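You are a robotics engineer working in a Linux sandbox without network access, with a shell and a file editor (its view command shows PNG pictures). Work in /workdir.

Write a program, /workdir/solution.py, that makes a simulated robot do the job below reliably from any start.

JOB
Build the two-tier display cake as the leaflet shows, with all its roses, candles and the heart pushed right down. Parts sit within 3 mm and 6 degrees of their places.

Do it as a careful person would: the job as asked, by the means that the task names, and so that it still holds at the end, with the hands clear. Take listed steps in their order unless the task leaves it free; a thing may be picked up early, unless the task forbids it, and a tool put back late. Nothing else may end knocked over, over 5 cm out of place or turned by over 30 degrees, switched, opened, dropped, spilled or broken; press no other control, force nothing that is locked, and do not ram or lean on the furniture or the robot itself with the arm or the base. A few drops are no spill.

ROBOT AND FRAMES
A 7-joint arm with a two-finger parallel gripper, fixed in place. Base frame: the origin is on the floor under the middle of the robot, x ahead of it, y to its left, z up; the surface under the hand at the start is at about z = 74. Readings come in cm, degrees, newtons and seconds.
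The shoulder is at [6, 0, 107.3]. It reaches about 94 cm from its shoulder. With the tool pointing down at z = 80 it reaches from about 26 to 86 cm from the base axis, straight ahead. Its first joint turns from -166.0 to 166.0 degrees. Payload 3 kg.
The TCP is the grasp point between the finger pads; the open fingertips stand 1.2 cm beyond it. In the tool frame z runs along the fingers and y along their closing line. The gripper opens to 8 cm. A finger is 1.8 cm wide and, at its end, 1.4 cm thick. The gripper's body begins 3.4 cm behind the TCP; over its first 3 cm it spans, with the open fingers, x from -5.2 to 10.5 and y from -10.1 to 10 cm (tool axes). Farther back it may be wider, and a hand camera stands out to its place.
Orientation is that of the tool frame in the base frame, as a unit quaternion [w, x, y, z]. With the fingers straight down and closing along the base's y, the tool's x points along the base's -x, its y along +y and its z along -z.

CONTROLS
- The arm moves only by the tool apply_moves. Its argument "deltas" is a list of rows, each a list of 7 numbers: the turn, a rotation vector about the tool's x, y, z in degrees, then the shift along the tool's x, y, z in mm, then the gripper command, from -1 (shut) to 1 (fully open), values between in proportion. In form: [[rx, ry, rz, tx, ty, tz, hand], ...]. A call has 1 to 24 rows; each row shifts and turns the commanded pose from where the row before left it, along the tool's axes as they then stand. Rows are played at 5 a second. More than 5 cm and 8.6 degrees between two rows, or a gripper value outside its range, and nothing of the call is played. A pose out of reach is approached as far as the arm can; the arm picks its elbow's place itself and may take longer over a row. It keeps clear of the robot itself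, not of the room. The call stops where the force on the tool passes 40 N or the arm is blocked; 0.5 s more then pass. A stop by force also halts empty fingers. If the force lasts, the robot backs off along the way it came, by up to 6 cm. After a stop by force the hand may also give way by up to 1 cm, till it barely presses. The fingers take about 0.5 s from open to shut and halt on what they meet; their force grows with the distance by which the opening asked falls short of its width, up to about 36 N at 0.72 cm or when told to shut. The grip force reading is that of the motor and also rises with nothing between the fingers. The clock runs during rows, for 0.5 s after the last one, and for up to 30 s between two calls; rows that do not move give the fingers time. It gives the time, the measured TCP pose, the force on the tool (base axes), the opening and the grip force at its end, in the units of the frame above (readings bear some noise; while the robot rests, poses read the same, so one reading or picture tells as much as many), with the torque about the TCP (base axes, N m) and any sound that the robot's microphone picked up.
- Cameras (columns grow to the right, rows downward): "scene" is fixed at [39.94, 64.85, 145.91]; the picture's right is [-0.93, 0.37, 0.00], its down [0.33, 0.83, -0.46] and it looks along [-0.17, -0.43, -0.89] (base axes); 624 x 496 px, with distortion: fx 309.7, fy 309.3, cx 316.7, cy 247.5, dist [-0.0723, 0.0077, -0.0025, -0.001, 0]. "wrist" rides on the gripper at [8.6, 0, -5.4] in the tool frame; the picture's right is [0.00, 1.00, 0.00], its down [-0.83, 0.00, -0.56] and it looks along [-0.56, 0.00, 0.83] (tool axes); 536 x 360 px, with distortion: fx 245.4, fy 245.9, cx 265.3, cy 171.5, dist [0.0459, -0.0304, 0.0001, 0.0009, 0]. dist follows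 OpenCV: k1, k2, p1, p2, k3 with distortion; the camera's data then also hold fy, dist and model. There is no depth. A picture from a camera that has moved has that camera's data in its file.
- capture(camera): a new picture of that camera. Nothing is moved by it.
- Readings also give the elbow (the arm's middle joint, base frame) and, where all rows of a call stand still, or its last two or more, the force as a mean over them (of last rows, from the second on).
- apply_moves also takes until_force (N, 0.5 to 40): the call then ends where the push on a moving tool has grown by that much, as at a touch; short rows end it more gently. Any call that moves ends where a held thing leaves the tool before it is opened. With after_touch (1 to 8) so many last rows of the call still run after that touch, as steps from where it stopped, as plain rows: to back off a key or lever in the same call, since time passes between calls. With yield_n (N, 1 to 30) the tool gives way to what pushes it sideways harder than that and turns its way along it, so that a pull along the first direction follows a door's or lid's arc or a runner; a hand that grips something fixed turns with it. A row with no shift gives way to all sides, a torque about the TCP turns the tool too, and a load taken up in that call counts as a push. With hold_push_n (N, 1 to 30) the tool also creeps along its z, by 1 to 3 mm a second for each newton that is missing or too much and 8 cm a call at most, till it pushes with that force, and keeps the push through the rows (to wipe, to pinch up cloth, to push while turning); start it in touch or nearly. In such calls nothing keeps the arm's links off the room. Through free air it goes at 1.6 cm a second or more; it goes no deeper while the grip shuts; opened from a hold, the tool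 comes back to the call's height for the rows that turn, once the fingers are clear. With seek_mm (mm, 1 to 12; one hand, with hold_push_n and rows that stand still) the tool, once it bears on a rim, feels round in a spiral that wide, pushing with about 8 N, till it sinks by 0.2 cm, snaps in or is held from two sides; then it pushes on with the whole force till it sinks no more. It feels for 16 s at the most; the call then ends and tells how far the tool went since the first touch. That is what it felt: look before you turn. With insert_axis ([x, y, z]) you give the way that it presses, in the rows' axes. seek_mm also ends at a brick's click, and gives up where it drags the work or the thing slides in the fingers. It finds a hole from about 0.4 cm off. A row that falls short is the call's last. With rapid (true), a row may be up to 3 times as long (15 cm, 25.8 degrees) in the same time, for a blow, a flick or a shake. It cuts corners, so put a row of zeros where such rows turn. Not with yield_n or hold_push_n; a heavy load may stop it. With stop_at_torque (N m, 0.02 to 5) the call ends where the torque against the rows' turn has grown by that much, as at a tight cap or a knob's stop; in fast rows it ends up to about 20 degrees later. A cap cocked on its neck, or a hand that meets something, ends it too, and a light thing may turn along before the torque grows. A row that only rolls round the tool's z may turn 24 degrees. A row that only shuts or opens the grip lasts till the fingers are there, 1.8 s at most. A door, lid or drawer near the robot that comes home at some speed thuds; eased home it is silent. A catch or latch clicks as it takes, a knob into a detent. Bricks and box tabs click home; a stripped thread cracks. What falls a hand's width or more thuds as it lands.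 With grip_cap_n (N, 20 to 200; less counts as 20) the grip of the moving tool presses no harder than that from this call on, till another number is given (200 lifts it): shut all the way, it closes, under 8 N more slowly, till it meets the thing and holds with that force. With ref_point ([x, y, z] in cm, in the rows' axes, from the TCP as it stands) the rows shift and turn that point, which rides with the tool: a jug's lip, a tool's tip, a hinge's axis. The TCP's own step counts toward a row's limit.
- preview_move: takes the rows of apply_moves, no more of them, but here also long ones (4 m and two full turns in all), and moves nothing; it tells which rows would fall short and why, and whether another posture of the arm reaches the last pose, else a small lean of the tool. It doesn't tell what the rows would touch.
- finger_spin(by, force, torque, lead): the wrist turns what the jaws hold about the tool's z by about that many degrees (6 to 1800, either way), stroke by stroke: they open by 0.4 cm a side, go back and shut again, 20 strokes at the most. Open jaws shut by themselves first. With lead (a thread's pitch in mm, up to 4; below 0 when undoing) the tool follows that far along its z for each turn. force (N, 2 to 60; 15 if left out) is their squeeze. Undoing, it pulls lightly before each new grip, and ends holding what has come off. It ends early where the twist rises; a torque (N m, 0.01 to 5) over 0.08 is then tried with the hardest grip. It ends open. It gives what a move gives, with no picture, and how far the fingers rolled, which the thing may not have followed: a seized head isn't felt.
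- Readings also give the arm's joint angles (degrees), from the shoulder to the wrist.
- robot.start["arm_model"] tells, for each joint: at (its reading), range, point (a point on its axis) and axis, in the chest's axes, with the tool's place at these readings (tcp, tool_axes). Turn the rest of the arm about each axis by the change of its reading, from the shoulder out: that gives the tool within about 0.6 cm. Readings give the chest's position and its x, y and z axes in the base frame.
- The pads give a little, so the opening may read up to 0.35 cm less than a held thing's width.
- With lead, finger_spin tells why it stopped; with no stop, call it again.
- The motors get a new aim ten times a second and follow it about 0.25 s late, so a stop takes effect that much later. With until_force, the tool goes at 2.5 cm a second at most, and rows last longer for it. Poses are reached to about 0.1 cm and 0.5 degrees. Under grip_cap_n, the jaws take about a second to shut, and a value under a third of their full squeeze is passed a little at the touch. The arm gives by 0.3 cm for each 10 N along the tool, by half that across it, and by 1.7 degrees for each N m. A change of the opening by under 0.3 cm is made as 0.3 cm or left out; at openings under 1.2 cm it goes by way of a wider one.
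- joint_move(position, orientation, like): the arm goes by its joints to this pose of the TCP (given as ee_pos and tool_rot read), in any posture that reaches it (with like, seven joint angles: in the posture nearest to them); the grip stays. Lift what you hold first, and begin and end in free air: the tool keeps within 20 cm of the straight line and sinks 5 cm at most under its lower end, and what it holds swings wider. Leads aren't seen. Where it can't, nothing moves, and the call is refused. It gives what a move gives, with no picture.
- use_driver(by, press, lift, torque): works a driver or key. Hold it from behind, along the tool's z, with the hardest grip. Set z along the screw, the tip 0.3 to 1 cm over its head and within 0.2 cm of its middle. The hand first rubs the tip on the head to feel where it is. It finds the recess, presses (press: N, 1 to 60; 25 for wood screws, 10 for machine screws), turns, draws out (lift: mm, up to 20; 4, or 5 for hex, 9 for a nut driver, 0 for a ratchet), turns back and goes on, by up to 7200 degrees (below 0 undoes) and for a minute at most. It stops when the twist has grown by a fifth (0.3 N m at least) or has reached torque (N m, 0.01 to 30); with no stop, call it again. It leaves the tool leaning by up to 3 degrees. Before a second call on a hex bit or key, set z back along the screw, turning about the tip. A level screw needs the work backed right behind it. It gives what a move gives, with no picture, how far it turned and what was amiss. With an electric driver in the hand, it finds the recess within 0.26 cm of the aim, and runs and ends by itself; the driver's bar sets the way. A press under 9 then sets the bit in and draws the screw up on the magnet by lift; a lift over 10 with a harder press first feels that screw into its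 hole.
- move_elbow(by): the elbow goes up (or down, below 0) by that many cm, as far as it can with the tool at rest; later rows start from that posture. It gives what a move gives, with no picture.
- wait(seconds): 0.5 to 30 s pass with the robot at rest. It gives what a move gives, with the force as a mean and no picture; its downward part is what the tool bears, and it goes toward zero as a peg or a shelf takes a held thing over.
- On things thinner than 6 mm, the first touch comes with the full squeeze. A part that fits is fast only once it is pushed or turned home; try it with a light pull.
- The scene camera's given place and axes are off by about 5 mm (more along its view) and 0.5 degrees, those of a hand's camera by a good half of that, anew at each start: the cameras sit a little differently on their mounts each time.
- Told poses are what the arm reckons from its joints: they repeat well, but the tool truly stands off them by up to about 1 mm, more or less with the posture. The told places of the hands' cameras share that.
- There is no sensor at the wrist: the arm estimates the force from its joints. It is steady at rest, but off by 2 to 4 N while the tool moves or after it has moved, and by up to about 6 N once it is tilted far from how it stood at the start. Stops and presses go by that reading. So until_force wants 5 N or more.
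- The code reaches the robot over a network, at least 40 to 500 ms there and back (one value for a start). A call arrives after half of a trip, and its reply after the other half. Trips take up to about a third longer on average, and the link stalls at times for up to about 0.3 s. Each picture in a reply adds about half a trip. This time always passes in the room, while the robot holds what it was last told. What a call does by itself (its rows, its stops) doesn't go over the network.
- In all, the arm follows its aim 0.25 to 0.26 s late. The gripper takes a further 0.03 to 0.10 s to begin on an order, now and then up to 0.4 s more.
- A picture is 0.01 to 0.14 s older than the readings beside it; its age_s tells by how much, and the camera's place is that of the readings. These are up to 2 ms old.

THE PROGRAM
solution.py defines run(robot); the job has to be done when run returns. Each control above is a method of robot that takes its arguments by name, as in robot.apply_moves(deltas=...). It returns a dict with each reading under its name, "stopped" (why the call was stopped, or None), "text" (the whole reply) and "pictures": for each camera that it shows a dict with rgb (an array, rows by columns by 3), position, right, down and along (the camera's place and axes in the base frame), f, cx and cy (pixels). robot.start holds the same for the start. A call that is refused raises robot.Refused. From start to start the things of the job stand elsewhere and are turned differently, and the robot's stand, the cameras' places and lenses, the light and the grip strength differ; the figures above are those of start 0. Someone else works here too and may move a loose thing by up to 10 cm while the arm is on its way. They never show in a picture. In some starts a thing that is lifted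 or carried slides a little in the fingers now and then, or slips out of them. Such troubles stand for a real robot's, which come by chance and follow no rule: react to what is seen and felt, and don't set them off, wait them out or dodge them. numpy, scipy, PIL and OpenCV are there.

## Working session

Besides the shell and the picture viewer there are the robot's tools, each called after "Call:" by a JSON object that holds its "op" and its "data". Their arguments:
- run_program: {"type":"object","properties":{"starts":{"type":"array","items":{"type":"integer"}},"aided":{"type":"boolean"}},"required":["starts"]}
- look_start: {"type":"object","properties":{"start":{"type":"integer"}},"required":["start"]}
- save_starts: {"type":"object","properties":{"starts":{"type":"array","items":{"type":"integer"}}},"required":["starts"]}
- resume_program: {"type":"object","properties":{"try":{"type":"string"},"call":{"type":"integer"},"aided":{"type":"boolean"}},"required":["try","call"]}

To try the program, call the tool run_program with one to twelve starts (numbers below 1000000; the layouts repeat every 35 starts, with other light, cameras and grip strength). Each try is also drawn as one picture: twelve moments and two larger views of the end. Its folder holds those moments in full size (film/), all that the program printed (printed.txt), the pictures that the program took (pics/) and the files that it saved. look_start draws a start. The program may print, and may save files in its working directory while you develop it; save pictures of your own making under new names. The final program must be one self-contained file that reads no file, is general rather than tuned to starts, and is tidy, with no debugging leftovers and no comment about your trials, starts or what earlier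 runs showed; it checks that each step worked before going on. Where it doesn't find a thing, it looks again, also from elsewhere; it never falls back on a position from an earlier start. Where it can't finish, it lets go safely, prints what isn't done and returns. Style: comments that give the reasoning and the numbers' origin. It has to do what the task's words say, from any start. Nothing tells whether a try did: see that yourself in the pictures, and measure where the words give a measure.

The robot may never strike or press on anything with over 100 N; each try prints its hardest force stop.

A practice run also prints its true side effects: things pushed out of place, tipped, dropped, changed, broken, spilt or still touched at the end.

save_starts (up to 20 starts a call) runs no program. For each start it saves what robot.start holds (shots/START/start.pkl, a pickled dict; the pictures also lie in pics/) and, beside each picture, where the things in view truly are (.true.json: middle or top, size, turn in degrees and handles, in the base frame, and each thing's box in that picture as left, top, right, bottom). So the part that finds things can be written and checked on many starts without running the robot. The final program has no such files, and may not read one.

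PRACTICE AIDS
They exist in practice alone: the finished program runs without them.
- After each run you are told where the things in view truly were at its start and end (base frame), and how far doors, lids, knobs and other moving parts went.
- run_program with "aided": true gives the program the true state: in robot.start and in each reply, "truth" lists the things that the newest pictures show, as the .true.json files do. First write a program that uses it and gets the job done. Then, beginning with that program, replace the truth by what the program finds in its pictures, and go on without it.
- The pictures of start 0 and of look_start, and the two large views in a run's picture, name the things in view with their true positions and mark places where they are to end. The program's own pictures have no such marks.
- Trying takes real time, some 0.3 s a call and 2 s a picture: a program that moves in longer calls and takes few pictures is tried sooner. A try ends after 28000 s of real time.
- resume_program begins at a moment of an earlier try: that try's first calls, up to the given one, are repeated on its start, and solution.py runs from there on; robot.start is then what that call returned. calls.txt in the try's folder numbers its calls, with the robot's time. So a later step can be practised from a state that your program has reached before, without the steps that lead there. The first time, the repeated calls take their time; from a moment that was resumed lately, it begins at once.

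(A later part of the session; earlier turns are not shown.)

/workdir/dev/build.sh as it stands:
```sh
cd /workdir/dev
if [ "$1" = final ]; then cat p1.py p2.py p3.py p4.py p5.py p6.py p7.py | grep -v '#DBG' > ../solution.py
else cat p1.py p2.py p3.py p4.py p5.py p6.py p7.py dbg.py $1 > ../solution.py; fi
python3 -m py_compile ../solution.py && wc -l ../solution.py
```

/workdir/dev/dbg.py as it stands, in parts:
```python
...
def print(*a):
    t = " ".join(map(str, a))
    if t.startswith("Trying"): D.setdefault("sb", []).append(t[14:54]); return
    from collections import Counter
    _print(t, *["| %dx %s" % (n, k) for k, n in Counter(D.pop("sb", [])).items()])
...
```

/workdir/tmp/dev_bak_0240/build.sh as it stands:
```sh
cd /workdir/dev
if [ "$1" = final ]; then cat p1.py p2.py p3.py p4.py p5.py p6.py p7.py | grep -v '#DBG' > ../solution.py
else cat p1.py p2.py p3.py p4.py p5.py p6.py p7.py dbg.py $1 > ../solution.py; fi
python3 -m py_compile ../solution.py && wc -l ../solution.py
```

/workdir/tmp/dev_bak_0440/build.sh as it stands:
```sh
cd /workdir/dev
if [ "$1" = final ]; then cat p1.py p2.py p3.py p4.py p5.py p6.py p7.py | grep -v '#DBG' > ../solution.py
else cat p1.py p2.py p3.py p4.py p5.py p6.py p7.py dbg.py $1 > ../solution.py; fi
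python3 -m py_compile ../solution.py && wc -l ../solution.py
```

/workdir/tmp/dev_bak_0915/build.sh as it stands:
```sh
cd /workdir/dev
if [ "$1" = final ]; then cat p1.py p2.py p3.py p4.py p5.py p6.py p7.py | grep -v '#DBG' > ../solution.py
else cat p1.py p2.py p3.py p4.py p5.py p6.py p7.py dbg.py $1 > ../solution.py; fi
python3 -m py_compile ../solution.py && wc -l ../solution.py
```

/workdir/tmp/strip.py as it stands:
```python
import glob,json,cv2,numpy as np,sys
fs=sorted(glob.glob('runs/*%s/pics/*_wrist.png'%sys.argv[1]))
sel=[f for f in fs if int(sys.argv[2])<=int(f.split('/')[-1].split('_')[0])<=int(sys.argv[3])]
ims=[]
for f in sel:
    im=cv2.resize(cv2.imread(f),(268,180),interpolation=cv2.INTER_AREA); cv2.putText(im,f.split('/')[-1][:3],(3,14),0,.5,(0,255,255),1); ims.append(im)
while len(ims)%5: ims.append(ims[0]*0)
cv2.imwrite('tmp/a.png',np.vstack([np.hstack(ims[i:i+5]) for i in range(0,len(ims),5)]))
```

Call:
{"op": "resume_program", "data": {"try": "082_start326", "call": 371, "aided": true}}

```text
start 326: the program ran to its end; ended at 1138 s after 269 calls; force stops 0; side effects: none; picture: runs/084_start326/film.png
truly, at the start (base frame, cm): cake pillar middle [45.4, 24.9, 75.1], turned 93.0 degrees; sugar rose middle [65.2, -12.3, 76.7], turned -102.0 degrees; cake pillar middle [46.1, 40.0, 75.1], turned 64.0 degrees; sugar rose middle [64.1, -17.4, 76.7], turned -102.0 degrees; cake pillar middle [40.6, 1.3, 75.1], turned 127.0 degrees; sugar rose middle [63.0, -22.5, 76.7], turned -102.0 degrees; cake pillar middle [44.3, 12.9, 75.1], turned -98.0 degrees; sugar rose middle [70.2, -13.4, 76.7], turned -102.0 degrees; separator plate middle [68.8, 42.9, 77.6], turned -48.0 degrees; top tier middle [72.5, 24.8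, 76.7], turned -101.0 degrees; heart topper middle [38.5, -5.3, 74.6], turned -89.0 degrees; cake candle middle [69.2, -18.4, 78.9], turned -102.0 degrees; cake candle middle [68.1, -23.5, 78.9], turned -102.0 degrees; cake candle middle [75.3, -14.4, 78.9], turned -102.0 degrees; cake candle middle [74.3, -19.5, 78.9], turned -102.0 degrees; display cake middle [63.6, 7.0, 78.1], turned -90.0 degrees
truly, at the end (base frame, cm): cake pillar middle [59.3, 2.7, 83.9], turned 151.0 degrees; cake pillar middle [59.2, 11.4, 83.9], turned 73.0 degrees; sugar rose middle [63.5, 14.9, 81.9], turned 88.0 degrees; sugar rose middle [55.8, 7.0, 81.9], turned 89.0 degrees; cake pillar middle [68.0, 11.4, 83.9], turned 41.0 degrees; separator plate middle [63.6, 7.0, 87.8], turned -180.0 degrees; top tier middle [63.5, 7.0, 90.3], turned -180.0 degrees; heart topper middle [63.5, 7.1, 95.5], turned -90.0 degrees; cake candle middle [61.1, 4.6, 95.0], turned 90.0 degrees; cake candle middle [65.9, 9.4, 95.0], turned 29.0 degrees; cake candle middle [65.9, 4.7, 95.0], turned 170.0 degrees; cake candle middle [61.1, 9.4, 95.0], turned 158.0 degrees; display cake middle [63.6, 7.0, 78.1], turned -90.0 degrees; pillar block middle [54.6, 31.5, 75.5], turned -90.0 degrees; decoration block middle [69.2, -18.4, 75.5], turned -102.0 degrees
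The cake is built. | 2x the heart is not where it was. | 1x the arm was stopped: stopped in row 1: t
VERDICT ro2 0.08 t0 | pi3 0.09 t0 | pl1 0.05 t0 y-0 | ti1 0.13 t0 y-0 | he1 0.13 t0 y-0 | ca4 0.14 t0
```

```bash
cd /workdir && cut -c1-200 runs/084_start326/log.txt | head -60; ls runs/084_start326/pics | grep png | head -40 | tr '\n' ' '
```

```text
  2/  6   cake 0.81/0.57/455 [-0.15 -0.04  0.  ]
  2/  6   []
  2/  6   []
  2/  6   block 0.85/0.80
  2/  6   sites r0.60/0.00 c0.91/0.60 r0.51/0.00 c0.95/0.64 c0.84/0.57 c0.48/0.00 c0.88/0.55 r0.44/0.00 r0.40/0.00
  2/  6   bar 0.97/0.76
  2/  6   riser 0.95/0.91
  2/  6   []
  2/  6   []
  2/  6   heart 0.83/0.59 0.27/0.25 0.53/0.29 0.37/0.24 0.20/0.21 0.28/0.13
  2/  6   []
  2/  6   []
  2/  6 walls [array([-57.98,   0.25])]
  2/  6 survey missing {} [('block', 26, 5, 1), ('candle', 27, 10, 5), ('candle', 31, 4, 5), ('candle', 22, 12, 5), ('candle', 26, 5, 5), ('bar', -25, -9, 1), ('riser', -36, 5, 1), ('heart', 57, 4, 1)
  2/  6 fetch heart [9.4]
  3/  8   confirm heart 0.26/0.16/159 [-0.18  0.02 -0.  ] e[ 0.1  -1.57 -2.02] t93/119 y-157.3
  3/  8 SETBACK the heart is not where it was
  6/ 17   cake 0.81/0.57/461 [-0.    0.08  0.  ]
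  6/ 17   []
  6/ 17   []
  6/ 17   block 0.91/0.88
  6/ 17   sites r0.28/0.00 c0.87/0.59 r0.49/0.00 c0.93/0.57 c0.88/0.59 c0.24/0.00 c0.93/0.57 c0.39/0.00 r0.30/0.00
  6/ 17   bar 0.99/0.76
  6/ 17   riser 0.96/0.86
  6/ 17   []
  6/ 17   heart 0.85/0.63
  6/ 17   []
  6/ 17   []
  6/ 17 walls [array([-57.98,   0.25])]
  6/ 17 survey missing {} [('block', 25, 6, 1), ('candle', 27, 11, 5), ('candle', 21, 12, 5), ('candle', 25, 6, 5), ('candle', 31, 4, 5), ('bar', -25, -9, 1), ('riser', -36, 5, 1), ('heart', 57, 4, 1)
  6/ 17 fetch heart [9.44]
  7/ 19   confirm heart 0.22/0.13/162 [-0.05  0.2   0.  ] e[ 0.45 -1.31 -2.02] t93/119 y-158.8
  7/ 19 SETBACK the heart is not where it was
 10/ 28   cake 0.82/0.57/460 [-0.01  0.09  0.  ]
 10/ 28   []
 10/ 28   []
 10/ 28   block 0.92/0.86
 10/ 28   sites r0.26/0.00 c0.90/0.60 r0.51/0.00 c0.93/0.63 c0.90/0.60 c0.39/0.00 c0.94/0.61 r0.45/0.00 r0.48/0.00
 10/ 28   bar 0.98/0.78
 10/ 28   riser 0.97/0.88
 10/ 28   []
 10/ 28   heart 0.86/0.61
 10/ 28   []
 10/ 28   []
 10/ 28 walls [array([-57.98,   0.25])]
 10/ 28 survey missing {} [('block', 25, 6, 1), ('candle', 21, 12, 5), ('candle', 27, 11, 5), ('candle', 25, 5, 5), ('candle', 31, 4, 5), ('bar', -25, -9, 2), ('riser', -36, 5, 1), ('heart', 57, 4, 1)
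 10/ 28 fetch heart [9.47]
 13/ 34   heart 0.90/0.82 0.90/0.82 0.89/0.82 0.89/0.82 0.67/0.61
 13/ 34 hunt heart [ 67.86 -50.04  74.58] missing 0 [(array([ 67.28, -48.46,  76.61]), 'e[-0.03  0.03  0.02] t119/119 y-179.4')]
 14/ 36   confirm heart 0.91/0.80/134 [ 0.02  0.   -0.  ] e[-0.01  0.03  0.02] t119/119 y-179.6
 14/ 36   re-lay inf 0.0
 14/ 36   pick cost 0.0 lean 119 tilt 0 camz 0.00
 15/ 40   confirm heart 0.93/0.76/128 [-0.05  0.02  0.  ] e[-0.06  0.06  0.02] t119/119 y-179.9
 15/ 47   grip w 0.40 [-0.04 -0.01 -0.03] [1.59 1.77 6.57]
 15/ 50     ! apply_moves stopped in row 1: the held thing left the tool; the commanded pose is now the measured one []
 15/ 50 SETBACK the arm was stopped: stopped in row 1: the held thing left the tool; the commanded pose is now the measured one
 18/ 57   heart 0.96/0.87 0.95/0.87 0.95/0.87 0.95/0.87 0.95/0.87
 18/ 57 hunt heart [ 67.22 -48.49  82.24] missing 0 [(array([ 66.28, -48.25,  76.62]), 'e[-0.02 -0.07  0.02] t119/119 y-179.9')]
 18/ 57 fetch heart [5.62]
 21/ 63   heart 0.96/0.87 0.95/0.87 0.95/0.87 0.95/0.87 0.95/0.87
417_wrist.png 418_wrist.png 420_wrist.png 423_wrist.png 425_wrist.png 430_wrist.png 432_wrist.png 435_wrist.png 437_wrist.png 441_wrist.png 443_wrist.png 447_wrist.png 449_wrist.png 451_wrist.png 453_wrist.png 455_wrist.png 459_wrist.png 473_wrist.png 475_wrist.png 477_wrist.png 479_wrist.png 481_wrist.png 483_wrist.png 485_wrist.png 488_wrist.png 501_wrist.png 505_wrist.png 513_wrist.png 524_wrist.png 531_wrist.png 546_wrist.png 552_wrist.png 555_wrist.png 567_wrist.png 572_wrist.png 583_wrist.png 586_wrist.png 590_wrist.png 600_wrist.png 606_wrist.png 
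```

```bash
cd /workdir && bash dev/build.sh final && cp solution.py tmp/final_v5.py && diff tmp/final_v4.py solution.py; awk 'length>100' solution.py | wc -l; grep -n "DBG\|truth\|pickle\|open(" solution.py | grep -v "in_the_open" | head
```

```text
2812 ../solution.py
1522a1523,1526
>     def doubts(self, thing):
>         """How many close looks have not found a part where this one is thought to be."""
>         return sum(dist(thing.middle, place) < 4 for place in self.refuted)
> 
1525,1526c1529
<         doubts = sum(dist(fit.thing.middle, place) < 4 for place in self.refuted)
<         return convincing(fit, 0.87 + 0.08 * min(doubts, 2))
---
>         return convincing(fit, 0.87 + 0.08 * min(self.doubts(fit.thing), 2))
1677a1681,1686
>         if part.kind in SPIKED and not upright(part) and self.doubts(part) >= 2:
>             # Plain from afar, yet wrong from near: it may lean on something that isn't of the kit.
>             scene.loose.remove(part)
>             kind, part = part.kind, self.find_again(part)
>             if not part:
>                 raise Setback("the %s is not where it was" % kind)
0
```

Call:
{"op": "run_program", "data": {"starts": [335,336,337,339,340,341,342,343,344,345,346,347]}}

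```text
start 335: the program ran to its end; ended at 1006 s after 547 calls; force stops 0; side effects: none; picture: runs/085_start335/film.png
truly, at the start (base frame, cm): cake pillar middle [51.3, 35.4, 75.1], turned -81.0 degrees; sugar rose middle [64.2, -24.9, 76.7], turned -100.0 degrees; cake pillar middle [32.1, 24.7, 75.1], turned -144.0 degrees; sugar rose middle [63.3, -30.0, 76.7], turned -100.0 degrees; cake pillar middle [85.0, 22.1, 75.1], turned -156.0 degrees; sugar rose middle [62.4, -35.1, 76.7], turned -100.0 degrees; cake pillar middle [34.6, 15.3, 75.1], turned 50.0 degrees; sugar rose middle [69.3, -25.7, 76.7], turned -100.0 degrees; separator plate middle [66.9, 30.2, 77.6], turned -78.0 degrees; top tier middle [75.3, 13.8, 76.7], turned -90.0 degrees; heart topper middle [51.9, -39.8, 74.6], turned 168.0 degrees; cake candle middle [68.4, -30.9, 78.9], turned -100.0 degrees; cake candle middle [67.5, -36.0, 78.9], turned -100.0 degrees; cake candle middle [74.4, -26.6, 78.9], turned -100.0 degrees; cake candle middle [73.5, -31.7, 78.9], turned -100.0 degrees; display cake middle [63.6, -3.0, 78.1], turned -90.0 degrees
truly, at the end (base frame, cm): cake pillar middle [59.2, -7.4, 83.9], turned -179.0 degrees; sugar rose middle [63.6, 4.8, 81.9], turned -40.0 degrees; cake pillar middle [59.2, 1.4, 83.9], turned 61.0 degrees; sugar rose middle [55.8, -3.0, 81.9], turned -149.0 degrees; cake pillar middle [68.0, -7.4, 83.9], turned -129.0 degrees; sugar rose middle [63.7, -10.8, 81.9], turned 121.0 degrees; separator plate middle [63.6, -2.9, 87.8], turned -180.0 degrees; top tier middle [63.6, -2.9, 90.3], turned 180.0 degrees; heart topper middle [63.6, -2.9, 95.5], turned 90.0 degrees; cake candle middle [66.0, -5.3, 95.0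], turned -160.0 degrees; cake candle middle [61.3, -0.6, 95.0], turned 70.0 degrees; cake candle middle [61.3, -5.3, 95.0], turned -20.0 degrees; cake candle middle [66.1, -0.5, 95.0], turned 50.0 degrees; display cake middle [63.6, -3.0, 78.1], turned -90.0 degrees; pillar block middle [54.6, 21.5, 75.5], turned -90.0 degrees
Trying again: the tier has been moved.
The cake is built.

start 336: the program ran to its end; ended at 1008 s after 554 calls; force stops 0; side effects: none; picture: runs/085_start336/film.png
truly, at the start (base frame, cm): cake pillar middle [20.0, 40.9, 75.1], turned 3.0 degrees; sugar rose middle [73.0, 23.7, 76.7], turned -58.0 degrees; cake pillar middle [34.2, 40.0, 75.1], turned 58.0 degrees; sugar rose middle [75.7, 19.3, 76.7], turned -58.0 degrees; cake pillar middle [16.4, 53.5, 75.1], turned 0.0 degrees; sugar rose middle [78.5, 14.9, 76.7], turned -58.0 degrees; cake pillar middle [24.8, 28.6, 75.1], turned 31.0 degrees; sugar rose middle [77.4, 26.4, 76.7], turned -58.0 degrees; separator plate middle [45.8, 72.5, 77.6], turned -30.0 degrees; top tier middle [54.1, 59.5, 76.7], turned -45.0 degrees; heart topper middle [59.4, 6.1, 74.6], turned 95.0 degrees; cake candle middle [80.1, 22.0, 78.9], turned -58.0 degrees; cake candle middle [82.9, 17.6, 78.9], turned -58.0 degrees; cake candle middle [81.8, 29.2, 78.9], turned -58.0 degrees; cake candle middle [84.5, 24.8, 78.9], turned -58.0 degrees; display cake middle [57.7, 39.3, 78.1], turned -45.0 degrees
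truly, at the end (base frame, cm): cake pillar middle [57.7, 33.1, 83.9], turned -137.0 degrees; sugar rose middle [63.3, 44.8, 81.9], turned 118.0 degrees; cake pillar middle [51.5, 39.4, 83.9], turned -95.0 degrees; sugar rose middle [52.2, 44.9, 81.9], turned -34.0 degrees; cake pillar middle [57.7, 45.6, 83.9], turned 30.0 degrees; sugar rose middle [63.2, 33.7, 81.9], turned -106.0 degrees; sugar rose middle [52.2, 33.8, 81.9], turned -11.0 degrees; separator plate middle [57.7, 39.3, 87.8], turned -46.0 degrees; top tier middle [57.7, 39.3, 90.3], turned 136.0 degrees; heart topper middle [57.7, 39.3, 95.5], turned 136.0 degrees; cake candle middle [57.7, 42.7, 95.0], turned 87.0 degrees; cake candle middle [61.1, 39.4, 95.0], turned 57.0 degrees; cake candle middle [57.7, 35.9, 95.0], turned -13.0 degrees; cake candle middle [54.3, 39.3, 95.0], turned -63.0 degrees; display cake middle [57.7, 39.3, 78.1], turned -45.0 degrees; pillar block middle [34.0, 50.3, 75.5], turned -45.0 degrees
The cake is built.

start 337: the program ran to its end; ended at 1085 s after 638 calls; force stops 0; side effects: none; picture: runs/085_start337/film.png
truly, at the start (base frame, cm): cake pillar middle [46.9, 26.4, 75.1], turned 156.0 degrees; sugar rose middle [66.4, -13.1, 76.7], turned -84.0 degrees; cake pillar middle [43.7, 32.1, 75.1], turned -103.0 degrees; sugar rose middle [67.0, -18.3, 76.7], turned -84.0 degrees; cake pillar middle [44.3, 41.7, 75.1], turned 2.0 degrees; sugar rose middle [67.5, -23.4, 76.7], turned -84.0 degrees; cake pillar middle [79.3, 10.2, 75.1], turned -167.0 degrees; sugar rose middle [71.6, -12.5, 76.7], turned -84.0 degrees; separator plate middle [68.7, 41.7, 77.6], turned -84.0 degrees; top tier middle [75.7, 25.4, 76.7], turned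 -76.0 degrees; heart topper middle [46.5, -19.3, 74.6], turned 167.0 degrees; cake candle middle [72.1, -17.7, 78.9], turned -84.0 degrees; cake candle middle [72.7, -22.8, 78.9], turned -84.0 degrees; cake candle middle [76.7, -11.9, 78.9], turned -84.0 degrees; cake candle middle [77.3, -17.1, 78.9], turned -84.0 degrees; pillar block middle [54.6, 31.5, 75.5], turned -90.0 degrees
truly, at the end (base frame, cm): cake pillar middle [59.2, 2.7, 83.9], turned 167.0 degrees; cake pillar middle [68.0, 2.6, 83.9], turned -109.0 degrees; sugar rose middle [63.6, -0.8, 81.9], turned 127.0 degrees; sugar rose middle [63.7, 14.8, 81.9], turned -153.0 degrees; cake pillar middle [59.2, 11.4, 83.9], turned 66.0 degrees; sugar rose middle [55.8, 7.0, 81.9], turned 126.0 degrees; separator plate middle [63.6, 7.1, 87.8], turned 180.0 degrees; top tier middle [63.6, 7.1, 90.3], turned 178.0 degrees; heart topper middle [63.6, 7.0, 95.5], turned 88.0 degrees; cake candle middle [66.1, 9.4, 95.0], turned 176.0 degrees; cake candle middle [61.3, 9.5, 95.0], turned 76.0 degrees; cake candle middle [66.0, 4.6, 95.0], turned -58.0 degrees; cake candle middle [61.2, 4.7, 95.0], turned -43.0 degrees; display cake middle [63.6, 7.0, 78.1], turned -90.0 degrees; pillar block middle [54.6, 31.5, 75.5], turned -90.0 degrees
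The cake is built.

start 339: the program ran to its end; ended at 1668 s after 813 calls; force stops 0; side effects: none; picture: runs/085_start339/film.png
truly, at the start (base frame, cm): cake pillar middle [37.9, 22.4, 75.1], turned 12.0 degrees; sugar rose middle [47.0, -20.9, 76.7], turned -57.0 degrees; cake pillar middle [60.3, 18.0, 75.1], turned 179.0 degrees; sugar rose middle [49.9, -25.2, 76.7], turned -57.0 degrees; cake pillar middle [43.7, 13.2, 75.1], turned 96.0 degrees; sugar rose middle [52.7, -29.6, 76.7], turned -57.0 degrees; cake pillar middle [45.8, 36.3, 75.1], turned -153.0 degrees; sugar rose middle [51.4, -18.0, 76.7], turned -57.0 degrees; separator plate middle [68.7, 35.0, 77.6], turned -69.0 degrees; top tier middle [75.3, 18.8, 76.7], turned -90.0 degrees; heart topper middle [79.4, -6.2, 74.6], turned 10.0 degrees; cake candle middle [54.2, -22.4, 78.9], turned -57.0 degrees; cake candle middle [57.1, -26.8, 78.9], turned -57.0 degrees; cake candle middle [55.8, -15.2, 78.9], turned -57.0 degrees; cake candle middle [58.6, -19.6, 78.9], turned -57.0 degrees; display cake middle [63.6, 2.0, 78.1], turned -90.0 degrees
truly, at the end (base frame, cm): cake pillar middle [67.9, -2.3, 83.9], turned -118.0 degrees; cake pillar middle [59.1, 6.5, 83.9], turned 9.0 degrees; sugar rose middle [55.7, 2.0, 81.9], turned 46.0 degrees; cake pillar middle [59.1, -2.4, 83.9], turned 147.0 degrees; sugar rose middle [63.5, -5.8, 81.9], turned 129.0 degrees; separator plate middle [63.5, 2.1, 87.8], turned -180.0 degrees; top tier middle [63.4, 2.1, 90.3], turned -179.0 degrees; heart topper middle [63.4, 2.1, 95.5], turned 91.0 degrees; cake candle middle [65.8, 4.5, 95.0], turned -47.0 degrees; cake candle middle [65.8, -0.3, 95.0], turned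 154.0 degrees; cake candle middle [61.0, -0.4, 95.0], turned -158.0 degrees; cake candle middle [60.9, 4.4, 95.0], turned 141.0 degrees; display cake middle [63.5, 2.0, 78.1], turned -90.0 degrees; pillar block middle [54.6, 26.5, 75.5], turned -90.0 degrees; decoration block middle [54.2, -22.3, 75.5], turned -57.0 degrees
Trying again: the pillar is not where it was.
The cake is built.

start 340: the program ran to its end; ended at 1250 s after 647 calls; force stops 0; side effects: none; picture: runs/085_start340/film.png
truly, at the start (base frame, cm): cake pillar middle [38.4, 29.6, 75.1], turned -55.0 degrees; sugar rose middle [53.2, -29.9, 76.7], turned -66.0 degrees; cake pillar middle [46.9, 32.3, 75.1], turned 180.0 degrees; sugar rose middle [55.3, -34.7, 76.7], turned -66.0 degrees; cake pillar middle [51.3, 42.5, 75.1], turned -49.0 degrees; sugar rose middle [57.4, -39.4, 76.7], turned -66.0 degrees; cake pillar middle [79.4, -4.9, 75.1], turned 59.0 degrees; sugar rose middle [58.0, -27.8, 76.7], turned -66.0 degrees; separator plate middle [70.7, 31.1, 77.6], turned -93.0 degrees; top tier middle [74.9, 14.2, 76.7], turned -86.0 degrees; heart topper middle [72.4, -30.2, 74.6], turned 120.0 degrees; cake candle middle [60.1, -32.6, 78.9], turned -66.0 degrees; cake candle middle [62.2, -37.3, 78.9], turned -66.0 degrees; cake candle middle [62.8, -25.7, 78.9], turned -66.0 degrees; cake candle middle [64.9, -30.5, 78.9], turned -66.0 degrees; pillar block middle [54.6, 21.5, 75.5], turned -90.0 degrees
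truly, at the end (base frame, cm): cake pillar middle [59.3, -7.4, 83.9], turned 161.0 degrees; cake pillar middle [68.0, -7.4, 83.9], turned -150.0 degrees; sugar rose middle [63.6, -10.8, 81.9], turned 124.0 degrees; sugar rose middle [63.6, 4.8, 81.9], turned 4.0 degrees; cake pillar middle [59.2, 1.4, 83.9], turned 8.0 degrees; sugar rose middle [55.8, -2.9, 81.9], turned 142.0 degrees; separator plate middle [63.6, -3.0, 87.8], turned -179.0 degrees; top tier middle [63.6, -3.1, 90.3], turned -179.0 degrees; heart topper middle [63.6, -3.1, 95.5], turned 91.0 degrees; cake candle middle [61.2, -0.7, 95.0], turned -56.0 degrees; cake candle middle [61.3, -5.5, 95.0], turned -16.0 degrees; cake candle middle [66.1, -0.6, 95.0], turned 34.0 degrees; cake candle middle [66.1, -5.4, 95.0], turned -157.0 degrees; display cake middle [63.6, -3.0, 78.1], turned -90.0 degrees; pillar block middle [54.6, 21.5, 75.5], turned -90.0 degrees; decoration block middle [60.1, -32.6, 75.5], turned -66.0 degrees
The cake is built.

start 341: the program ran to its end; ended at 1329 s after 581 calls; force stops 0; side effects: none; picture: runs/085_start341/film.png
truly, at the start (base frame, cm): cake pillar middle [28.2, 44.6, 75.1], turned 131.0 degrees; sugar rose middle [60.7, 21.6, 76.7], turned -26.0 degrees; cake pillar middle [31.1, 52.8, 75.1], turned 45.0 degrees; sugar rose middle [65.4, 19.3, 76.7], turned -26.0 degrees; cake pillar middle [21.7, 57.9, 75.1], turned 128.0 degrees; sugar rose middle [70.1, 17.1, 76.7], turned -26.0 degrees; cake pillar middle [35.5, 38.3, 75.1], turned -115.0 degrees; sugar rose middle [63.0, 26.3, 76.7], turned -26.0 degrees; separator plate middle [42.3, 79.3, 77.6], turned -43.0 degrees; top tier middle [48.7, 63.4, 76.7],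 turned -61.0 degrees; heart topper middle [78.5, 35.2, 74.6], turned 177.0 degrees; cake candle middle [67.7, 24.0, 78.9], turned -26.0 degrees; cake candle middle [72.4, 21.7, 78.9], turned -26.0 degrees; cake candle middle [65.3, 30.9, 78.9], turned -26.0 degrees; cake candle middle [69.9, 28.7, 78.9], turned -26.0 degrees; pillar block middle [34.0, 57.3, 75.5], turned -45.0 degrees
truly, at the end (base frame, cm): cake pillar middle [57.7, 40.2, 83.9], turned -150.0 degrees; cake pillar middle [51.6, 46.4, 83.9], turned -151.0 degrees; sugar rose middle [52.2, 51.8, 81.9], turned 179.0 degrees; sugar rose middle [52.2, 40.9, 81.9], turned 160.0 degrees; cake pillar middle [57.7, 52.6, 83.9], turned 83.0 degrees; sugar rose middle [63.2, 40.9, 81.9], turned -20.0 degrees; separator plate middle [57.7, 46.5, 87.8], turned -45.0 degrees; top tier middle [57.7, 46.4, 90.3], turned -45.0 degrees; heart topper middle [57.7, 46.3, 95.5], turned 136.0 degrees; cake candle middle [57.7, 49.8, 95.0], turned 80.0 degrees; cake candle middle [61.1, 46.4, 95.0], turned 20.0 degrees; cake candle middle [57.7, 43.0, 95.0], turned 71.0 degrees; cake candle middle [54.3, 46.3, 95.0], turned -41.0 degrees; display cake middle [57.7, 46.4, 78.1], turned -45.0 degrees; pillar block middle [34.0, 57.3, 75.5], turned -45.0 degrees; decoration block middle [67.7, 24.0, 75.5], turned -26.0 degrees
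The cake is built.

start 342: the program ran to its end; ended at 1391 s after 790 calls; force stops 0; side effects: none; picture: runs/085_start342/film.png
truly, at the start (base frame, cm): cake pillar middle [44.2, 51.5, 75.1], turned -156.0 degrees; sugar rose middle [59.4, 16.3, 76.7], turned -43.0 degrees; cake pillar middle [29.2, 40.6, 75.1], turned -160.0 degrees; sugar rose middle [63.1, 12.7, 76.7], turned -43.0 degrees; cake pillar middle [42.5, 21.1, 75.1], turned -49.0 degrees; sugar rose middle [66.9, 9.1, 76.7], turned -43.0 degrees; cake pillar middle [67.5, 51.5, 75.1], turned -61.0 degrees; sugar rose middle [62.9, 20.1, 76.7], turned -43.0 degrees; separator plate middle [38.9, 65.2, 77.6], turned -44.0 degrees; top tier middle [55.2, 61.1, 76.7], turned -45.0 degrees; heart topper middle [80.1, 5.1, 74.6], turned 33.0 degrees; cake candle middle [66.7, 16.5, 78.9], turned -43.0 degrees; cake candle middle [70.5, 12.9, 78.9], turned -43.0 degrees; cake candle middle [66.5, 23.8, 78.9], turned -43.0 degrees; cake candle middle [70.3, 20.3, 78.9], turned -43.0 degrees; pillar block middle [34.0, 50.3, 75.5], turned -45.0 degrees
truly, at the end (base frame, cm): cake pillar middle [57.7, 33.1, 83.9], turned 179.0 degrees; sugar rose middle [63.3, 44.8, 81.9], turned 71.0 degrees; sugar rose middle [63.3, 33.8, 81.9], turned 160.0 degrees; cake pillar middle [57.7, 45.6, 83.9], turned 24.0 degrees; sugar rose middle [52.2, 44.9, 81.9], turned -29.0 degrees; cake pillar middle [51.5, 39.3, 83.9], turned 114.0 degrees; sugar rose middle [52.2, 33.8, 81.9], turned 131.0 degrees; separator plate middle [57.8, 39.3, 87.8], turned -135.0 degrees; top tier middle [57.8, 39.3, 90.3], turned 134.0 degrees; heart topper middle [57.8, 39.3, 95.5], turned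 134.0 degrees; cake candle middle [54.4, 39.3, 95.0], turned 33.0 degrees; cake candle middle [61.2, 39.3, 95.0], turned -171.0 degrees; cake candle middle [57.7, 35.9, 95.0], turned 43.0 degrees; cake candle middle [57.8, 42.7, 95.0], turned -29.0 degrees; display cake middle [57.7, 39.3, 78.1], turned -45.0 degrees; decoration block middle [66.7, 16.5, 75.5], turned -43.0 degrees
Trying again: the pillar does not sit in its place.
The cake is built.

start 343: the program ran to its end; ended at 1178 s after 615 calls; force stops 0; side effects: none; picture: runs/085_start343/film.png
truly, at the start (base frame, cm): cake pillar middle [35.3, 20.5, 75.1], turned 169.0 degrees; sugar rose middle [43.2, -23.1, 76.7], turned -87.0 degrees; cake pillar middle [49.8, 35.6, 75.1], turned -88.0 degrees; sugar rose middle [43.4, -28.3, 76.7], turned -87.0 degrees; cake pillar middle [58.3, 13.6, 75.1], turned -130.0 degrees; sugar rose middle [43.7, -33.5, 76.7], turned -87.0 degrees; cake pillar middle [39.6, 32.7, 75.1], turned 131.0 degrees; sugar rose middle [48.4, -22.9, 76.7], turned -87.0 degrees; separator plate middle [60.6, 29.5, 77.6], turned -66.0 degrees; top tier middle [70.3, 13.8, 76.7], turned -90.0 degrees; heart topper middle [63.5, -36.0, 74.6], turned 139.0 degrees; cake candle middle [48.6, -28.1, 78.9], turned -87.0 degrees; cake candle middle [48.9, -33.3, 78.9], turned -87.0 degrees; cake candle middle [53.6, -22.6, 78.9], turned -87.0 degrees; cake candle middle [53.8, -27.8, 78.9], turned -87.0 degrees; pillar block middle [39.0, 16.2, 75.5], turned -103.0 degrees
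truly, at the end (base frame, cm): cake pillar middle [54.2, 1.3, 83.9], turned -20.0 degrees; sugar rose middle [58.5, 4.8, 81.9], turned -77.0 degrees; cake pillar middle [54.2, -7.5, 83.9], turned 165.0 degrees; sugar rose middle [58.7, -10.8, 81.9], turned -58.0 degrees; cake pillar middle [63.0, -7.4, 83.9], turned -132.0 degrees; sugar rose middle [50.8, -3.1, 81.9], turned 124.0 degrees; separator plate middle [58.7, -3.1, 87.8], turned -89.0 degrees; top tier middle [58.5, -3.1, 90.3], turned -180.0 degrees; heart topper middle [58.5, -3.2, 95.5], turned -89.0 degrees; cake candle middle [56.2, -0.8, 95.0], turned -48.0 degrees; cake candle middle [56.2, -5.5, 95.0], turned 172.0 degrees; cake candle middle [60.9, -0.7, 95.0], turned -117.0 degrees; cake candle middle [60.9, -5.5, 95.0], turned 133.0 degrees; display cake middle [58.6, -3.0, 78.1], turned -90.0 degrees; pillar block middle [39.0, 16.2, 75.5], turned -103.0 degrees; decoration block middle [48.6, -28.0, 75.5], turned -87.0 degrees
Trying again: the pillar is not where it was.
The cake is built.

start 344: the program ran to its end; ended at 1113 s after 622 calls; force stops 0; side effects: none; picture: runs/085_start344/film.png
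truly, at the start (base frame, cm): cake pillar middle [40.8, 29.6, 75.1], turned -98.0 degrees; sugar rose middle [56.5, -14.9, 76.7], turned -101.0 degrees; cake pillar middle [38.9, 20.1, 75.1], turned 164.0 degrees; sugar rose middle [55.5, -20.0, 76.7], turned -101.0 degrees; cake pillar middle [59.2, 20.1, 75.1], turned 10.0 degrees; sugar rose middle [54.5, -25.1, 76.7], turned -101.0 degrees; cake pillar middle [53.4, 19.8, 75.1], turned 0.0 degrees; sugar rose middle [61.6, -15.9, 76.7], turned -101.0 degrees; separator plate middle [64.3, 32.1, 77.6], turned -87.0 degrees; top tier middle [70.3, 18.8, 76.7], turned -90.0 degrees; heart topper middle [36.6, -24.8, 74.6], turned -102.0 degrees; cake candle middle [60.6, -21.0, 78.9], turned -101.0 degrees; cake candle middle [59.6, -26.1, 78.9], turned -101.0 degrees; cake candle middle [66.7, -16.9, 78.9], turned -101.0 degrees; cake candle middle [65.7, -22.0, 78.9], turned -101.0 degrees; display cake middle [58.6, 2.0, 78.1], turned -90.0 degrees
truly, at the end (base frame, cm): cake pillar middle [63.0, -2.4, 83.9], turned -136.0 degrees; sugar rose middle [58.6, -5.8, 81.9], turned -99.0 degrees; sugar rose middle [50.8, 2.0, 81.9], turned 68.0 degrees; cake pillar middle [54.2, -2.3, 83.9], turned 146.0 degrees; cake pillar middle [54.2, 6.4, 83.9], turned 36.0 degrees; separator plate middle [58.6, 1.9, 87.8], turned 180.0 degrees; top tier middle [58.6, 2.0, 90.3], turned 180.0 degrees; heart topper middle [58.5, 2.0, 95.5], turned -90.0 degrees; cake candle middle [56.1, -0.4, 95.0], turned 139.0 degrees; cake candle middle [61.0, 4.3, 95.0], turned -112.0 degrees; cake candle middle [56.2, 4.4, 95.0], turned 108.0 degrees; cake candle middle [61.0, -0.4, 95.0], turned 8.0 degrees; display cake middle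 [58.6, 2.0, 78.1], turned -90.0 degrees; pillar block middle [46.9, 27.0, 75.5], turned -104.0 degrees; decoration block middle [60.6, -21.0, 75.5], turned -102.0 degrees
Trying again: the bar has been moved.
The cake is built.

start 345: the program ran to its end; ended at 1143 s after 609 calls; force stops 0; side effects: none; picture: runs/085_start345/film.png
truly, at the start (base frame, cm): cake pillar middle [40.7, 21.4, 75.1], turned 155.0 degrees; sugar rose middle [62.9, -24.5, 76.7], turned -70.0 degrees; cake pillar middle [44.1, 12.5, 75.1], turned -74.0 degrees; sugar rose middle [64.6, -29.4, 76.7], turned -70.0 degrees; cake pillar middle [42.4, 38.1, 75.1], turned -127.0 degrees; sugar rose middle [66.4, -34.3, 76.7], turned -70.0 degrees; cake pillar middle [45.1, 1.4, 75.1], turned 17.0 degrees; sugar rose middle [67.8, -22.8, 76.7], turned -70.0 degrees; separator plate middle [71.2, 30.8, 77.6], turned -95.0 degrees; top tier middle [74.4, 14.8, 76.7], turned -95.0 degrees; heart topper middle [41.5, -31.1, 74.6], turned 88.0 degrees; cake candle middle [69.5, -27.7, 78.9], turned -70.0 degrees; cake candle middle [71.3, -32.6, 78.9], turned -70.0 degrees; cake candle middle [72.7, -21.0, 78.9], turned -70.0 degrees; cake candle middle [74.4, -25.9, 78.9], turned -70.0 degrees; display cake middle [63.6, -3.0, 78.1], turned -90.0 degrees
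truly, at the end (base frame, cm): cake pillar middle [59.3, -7.3, 83.9], turned 161.0 degrees; sugar rose middle [63.6, -10.7, 81.9], turned -50.0 degrees; cake pillar middle [68.0, -7.3, 83.9], turned -132.0 degrees; sugar rose middle [63.6, 4.8, 81.9], turned -120.0 degrees; cake pillar middle [59.3, 1.4, 83.9], turned 12.0 degrees; sugar rose middle [55.9, -3.0, 81.9], turned 149.0 degrees; separator plate middle [63.8, -2.9, 87.8], turned -180.0 degrees; top tier middle [63.7, -3.0, 90.3], turned 180.0 degrees; heart topper middle [63.7, -3.0, 95.5], turned 91.0 degrees; cake candle middle [61.2, -5.4, 95.0], turned -40.0 degrees; cake candle middle [66.1, -0.5, 95.0], turned -113.0 degrees; cake candle middle [66.1, -5.3, 95.0], turned 20.0 degrees; cake candle middle [61.3, -0.6, 95.0], turned -71.0 degrees; display cake middle [63.6, -3.0, 78.1], turned -90.0 degrees; pillar block middle [54.6, 21.5, 75.5], turned -90.0 degrees; decoration block middle [69.5, -27.7, 75.5], turned -70.0 degrees
Trying again: the tier has been moved.
The cake is built.

start 346: the program ran to its end; ended at 1088 s after 579 calls; force stops 0; side effects: none; picture: runs/085_start346/film.png
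truly, at the start (base frame, cm): cake pillar middle [67.6, 15.9, 75.1], turned -154.0 degrees; sugar rose middle [56.6, -21.4, 76.7], turned -88.0 degrees; cake pillar middle [40.6, 23.9, 75.1], turned -46.0 degrees; sugar rose middle [56.8, -26.6, 76.7], turned -88.0 degrees; cake pillar middle [47.4, -5.3, 75.1], turned -136.0 degrees; sugar rose middle [57.0, -31.8, 76.7], turned -88.0 degrees; cake pillar middle [43.2, 8.7, 75.1], turned -159.0 degrees; sugar rose middle [61.8, -21.2, 76.7], turned -88.0 degrees; separator plate middle [70.2, 32.7, 77.6], turned -68.0 degrees; top tier middle [75.3, 13.8, 76.7], turned -90.0 degrees; heart topper middle [56.2, -41.8, 74.6], turned -46.0 degrees; cake candle middle [62.0, -26.4, 78.9], turned -88.0 degrees; cake candle middle [62.2, -31.6, 78.9], turned -88.0 degrees; cake candle middle [67.0, -21.0, 78.9], turned -88.0 degrees; cake candle middle [67.2, -26.2, 78.9], turned -88.0 degrees; display cake middle [63.6, -3.0, 78.1], turned -90.0 degrees
truly, at the end (base frame, cm): cake pillar middle [59.3, -7.4, 83.9], turned 158.0 degrees; cake pillar middle [59.2, 1.4, 83.9], turned 11.0 degrees; sugar rose middle [63.7, 4.8, 81.9], turned 42.0 degrees; sugar rose middle [63.7, -10.8, 81.9], turned -88.0 degrees; cake pillar middle [68.0, -7.4, 83.9], turned -131.0 degrees; sugar rose middle [55.8, -2.9, 81.9], turned -38.0 degrees; separator plate middle [63.7, -2.9, 87.8], turned -180.0 degrees; top tier middle [63.6, -2.9, 90.3], turned -179.0 degrees; heart topper middle [63.6, -3.0, 95.5], turned 91.0 degrees; cake candle middle [66.0, -0.5, 95.0], turned -27.0 degrees; cake candle middle [61.2, -5.3, 95.0], turned 173.0 degrees; cake candle middle [61.2, -0.6, 95.0], turned 83.0 degrees; cake candle middle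 [66.1, -5.3, 95.0], turned 32.0 degrees; display cake middle [63.6, -3.0, 78.1], turned -90.0 degrees; decoration block middle [62.0, -26.4, 75.5], turned -88.0 degrees; pillar block middle [54.6, 21.5, 75.5], turned -90.0 degrees
The cake is built.

start 347: the program ran to its end; ended at 1019 s after 598 calls; force stops 0; side effects: none; picture: runs/085_start347/film.png
truly, at the start (base frame, cm): cake pillar middle [32.7, 12.5, 75.1], turned -142.0 degrees; sugar rose middle [60.9, -17.2, 76.7], turned -88.0 degrees; cake pillar middle [41.7, 0.0, 75.1], turned 136.0 degrees; sugar rose middle [61.1, -22.4, 76.7], turned -88.0 degrees; cake pillar middle [57.8, 36.8, 75.1], turned 90.0 degrees; sugar rose middle [61.3, -27.6, 76.7], turned -88.0 degrees; cake pillar middle [41.1, 29.2, 75.1], turned -12.0 degrees; sugar rose middle [66.1, -17.0, 76.7], turned -88.0 degrees; separator plate middle [74.5, 34.3, 77.6], turned -87.0 degrees; top tier middle [68.8, 19.8, 76.7], turned -88.0 degrees; heart topper middle [38.0, -30.4, 74.6], turned -53.0 degrees; cake candle middle [66.3, -22.2, 78.9], turned -88.0 degrees; cake candle middle [66.5, -27.4, 78.9], turned -88.0 degrees; cake candle middle [71.3, -16.8, 78.9], turned -88.0 degrees; cake candle middle [71.5, -22.0, 78.9], turned -88.0 degrees; pillar block middle [49.6, 26.5, 75.5], turned -90.0 degrees
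truly, at the end (base frame, cm): cake pillar middle [54.3, 6.3, 83.9], turned 12.0 degrees; cake pillar middle [63.0, -2.4, 83.9], turned -117.0 degrees; sugar rose middle [50.8, 2.0, 81.9], turned 113.0 degrees; cake pillar middle [54.2, -2.3, 83.9], turned 161.0 degrees; sugar rose middle [58.5, -5.8, 81.9], turned -56.0 degrees; separator plate middle [58.6, 2.0, 87.8], turned 90.0 degrees; top tier middle [58.7, 2.1, 90.3], turned 179.0 degrees; heart topper middle [58.6, 2.1, 95.5], turned -90.0 degrees; cake candle middle [56.3, 4.4, 95.0], turned -107.0 degrees; cake candle middle [56.2, -0.3, 95.0], turned -69.0 degrees; cake candle middle [61.0, 4.5, 95.0], turned 153.0 degrees; cake candle middle [61.0, -0.4, 95.0], turned 172.0 degrees; display cake middle [58.6, 2.0, 78.1], turned -90.0 degrees; pillar block middle [49.6, 26.5, 75.5], turned -90.0 degrees
The cake is built.
```

```bash
cd /workdir && ls runs/085_start342/pics | grep -c png; python3 tmp/strip.py 085_start342 230 520; python3 -c "
import cv2; print(cv2.imread('tmp/a.png').shape)"
```

```text
141
(1440, 1340, 3)
```

View /workdir/tmp/a.png

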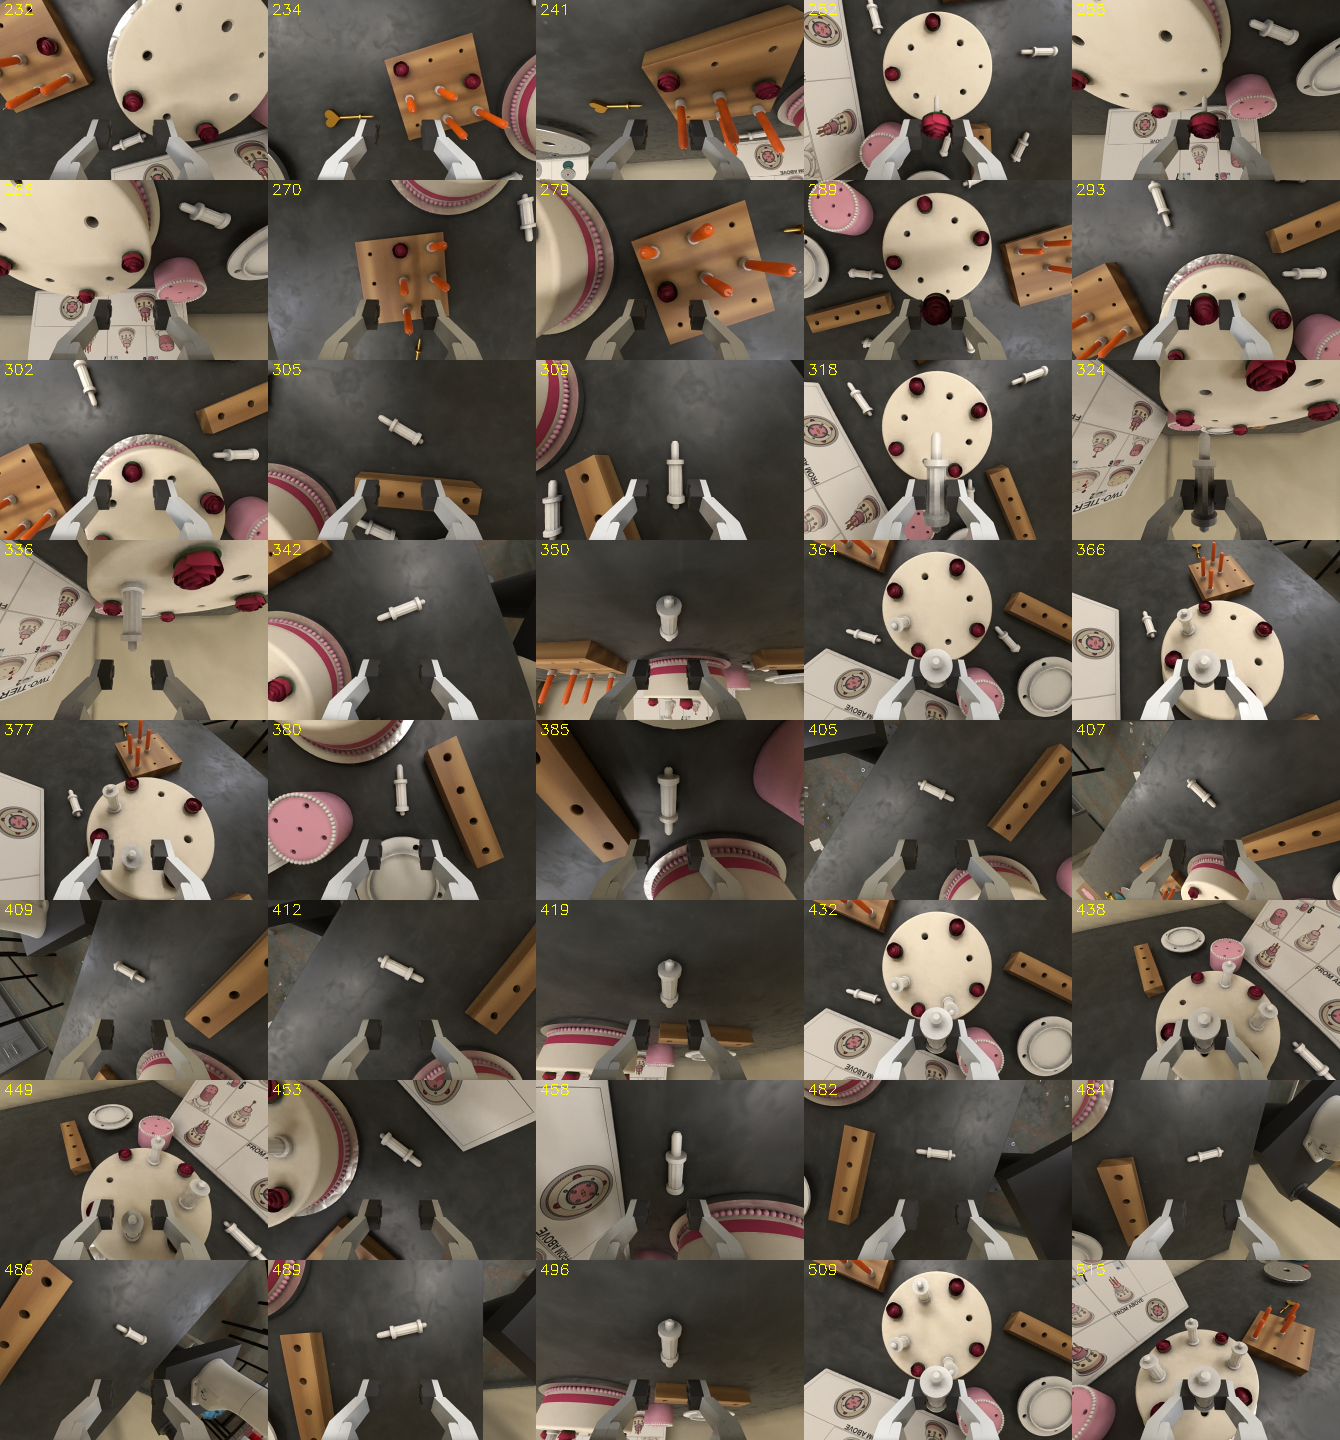

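```bash
cd /workdir && python3 tmp/strip.py 085_start342 515 650
```

```text
(no output)
```

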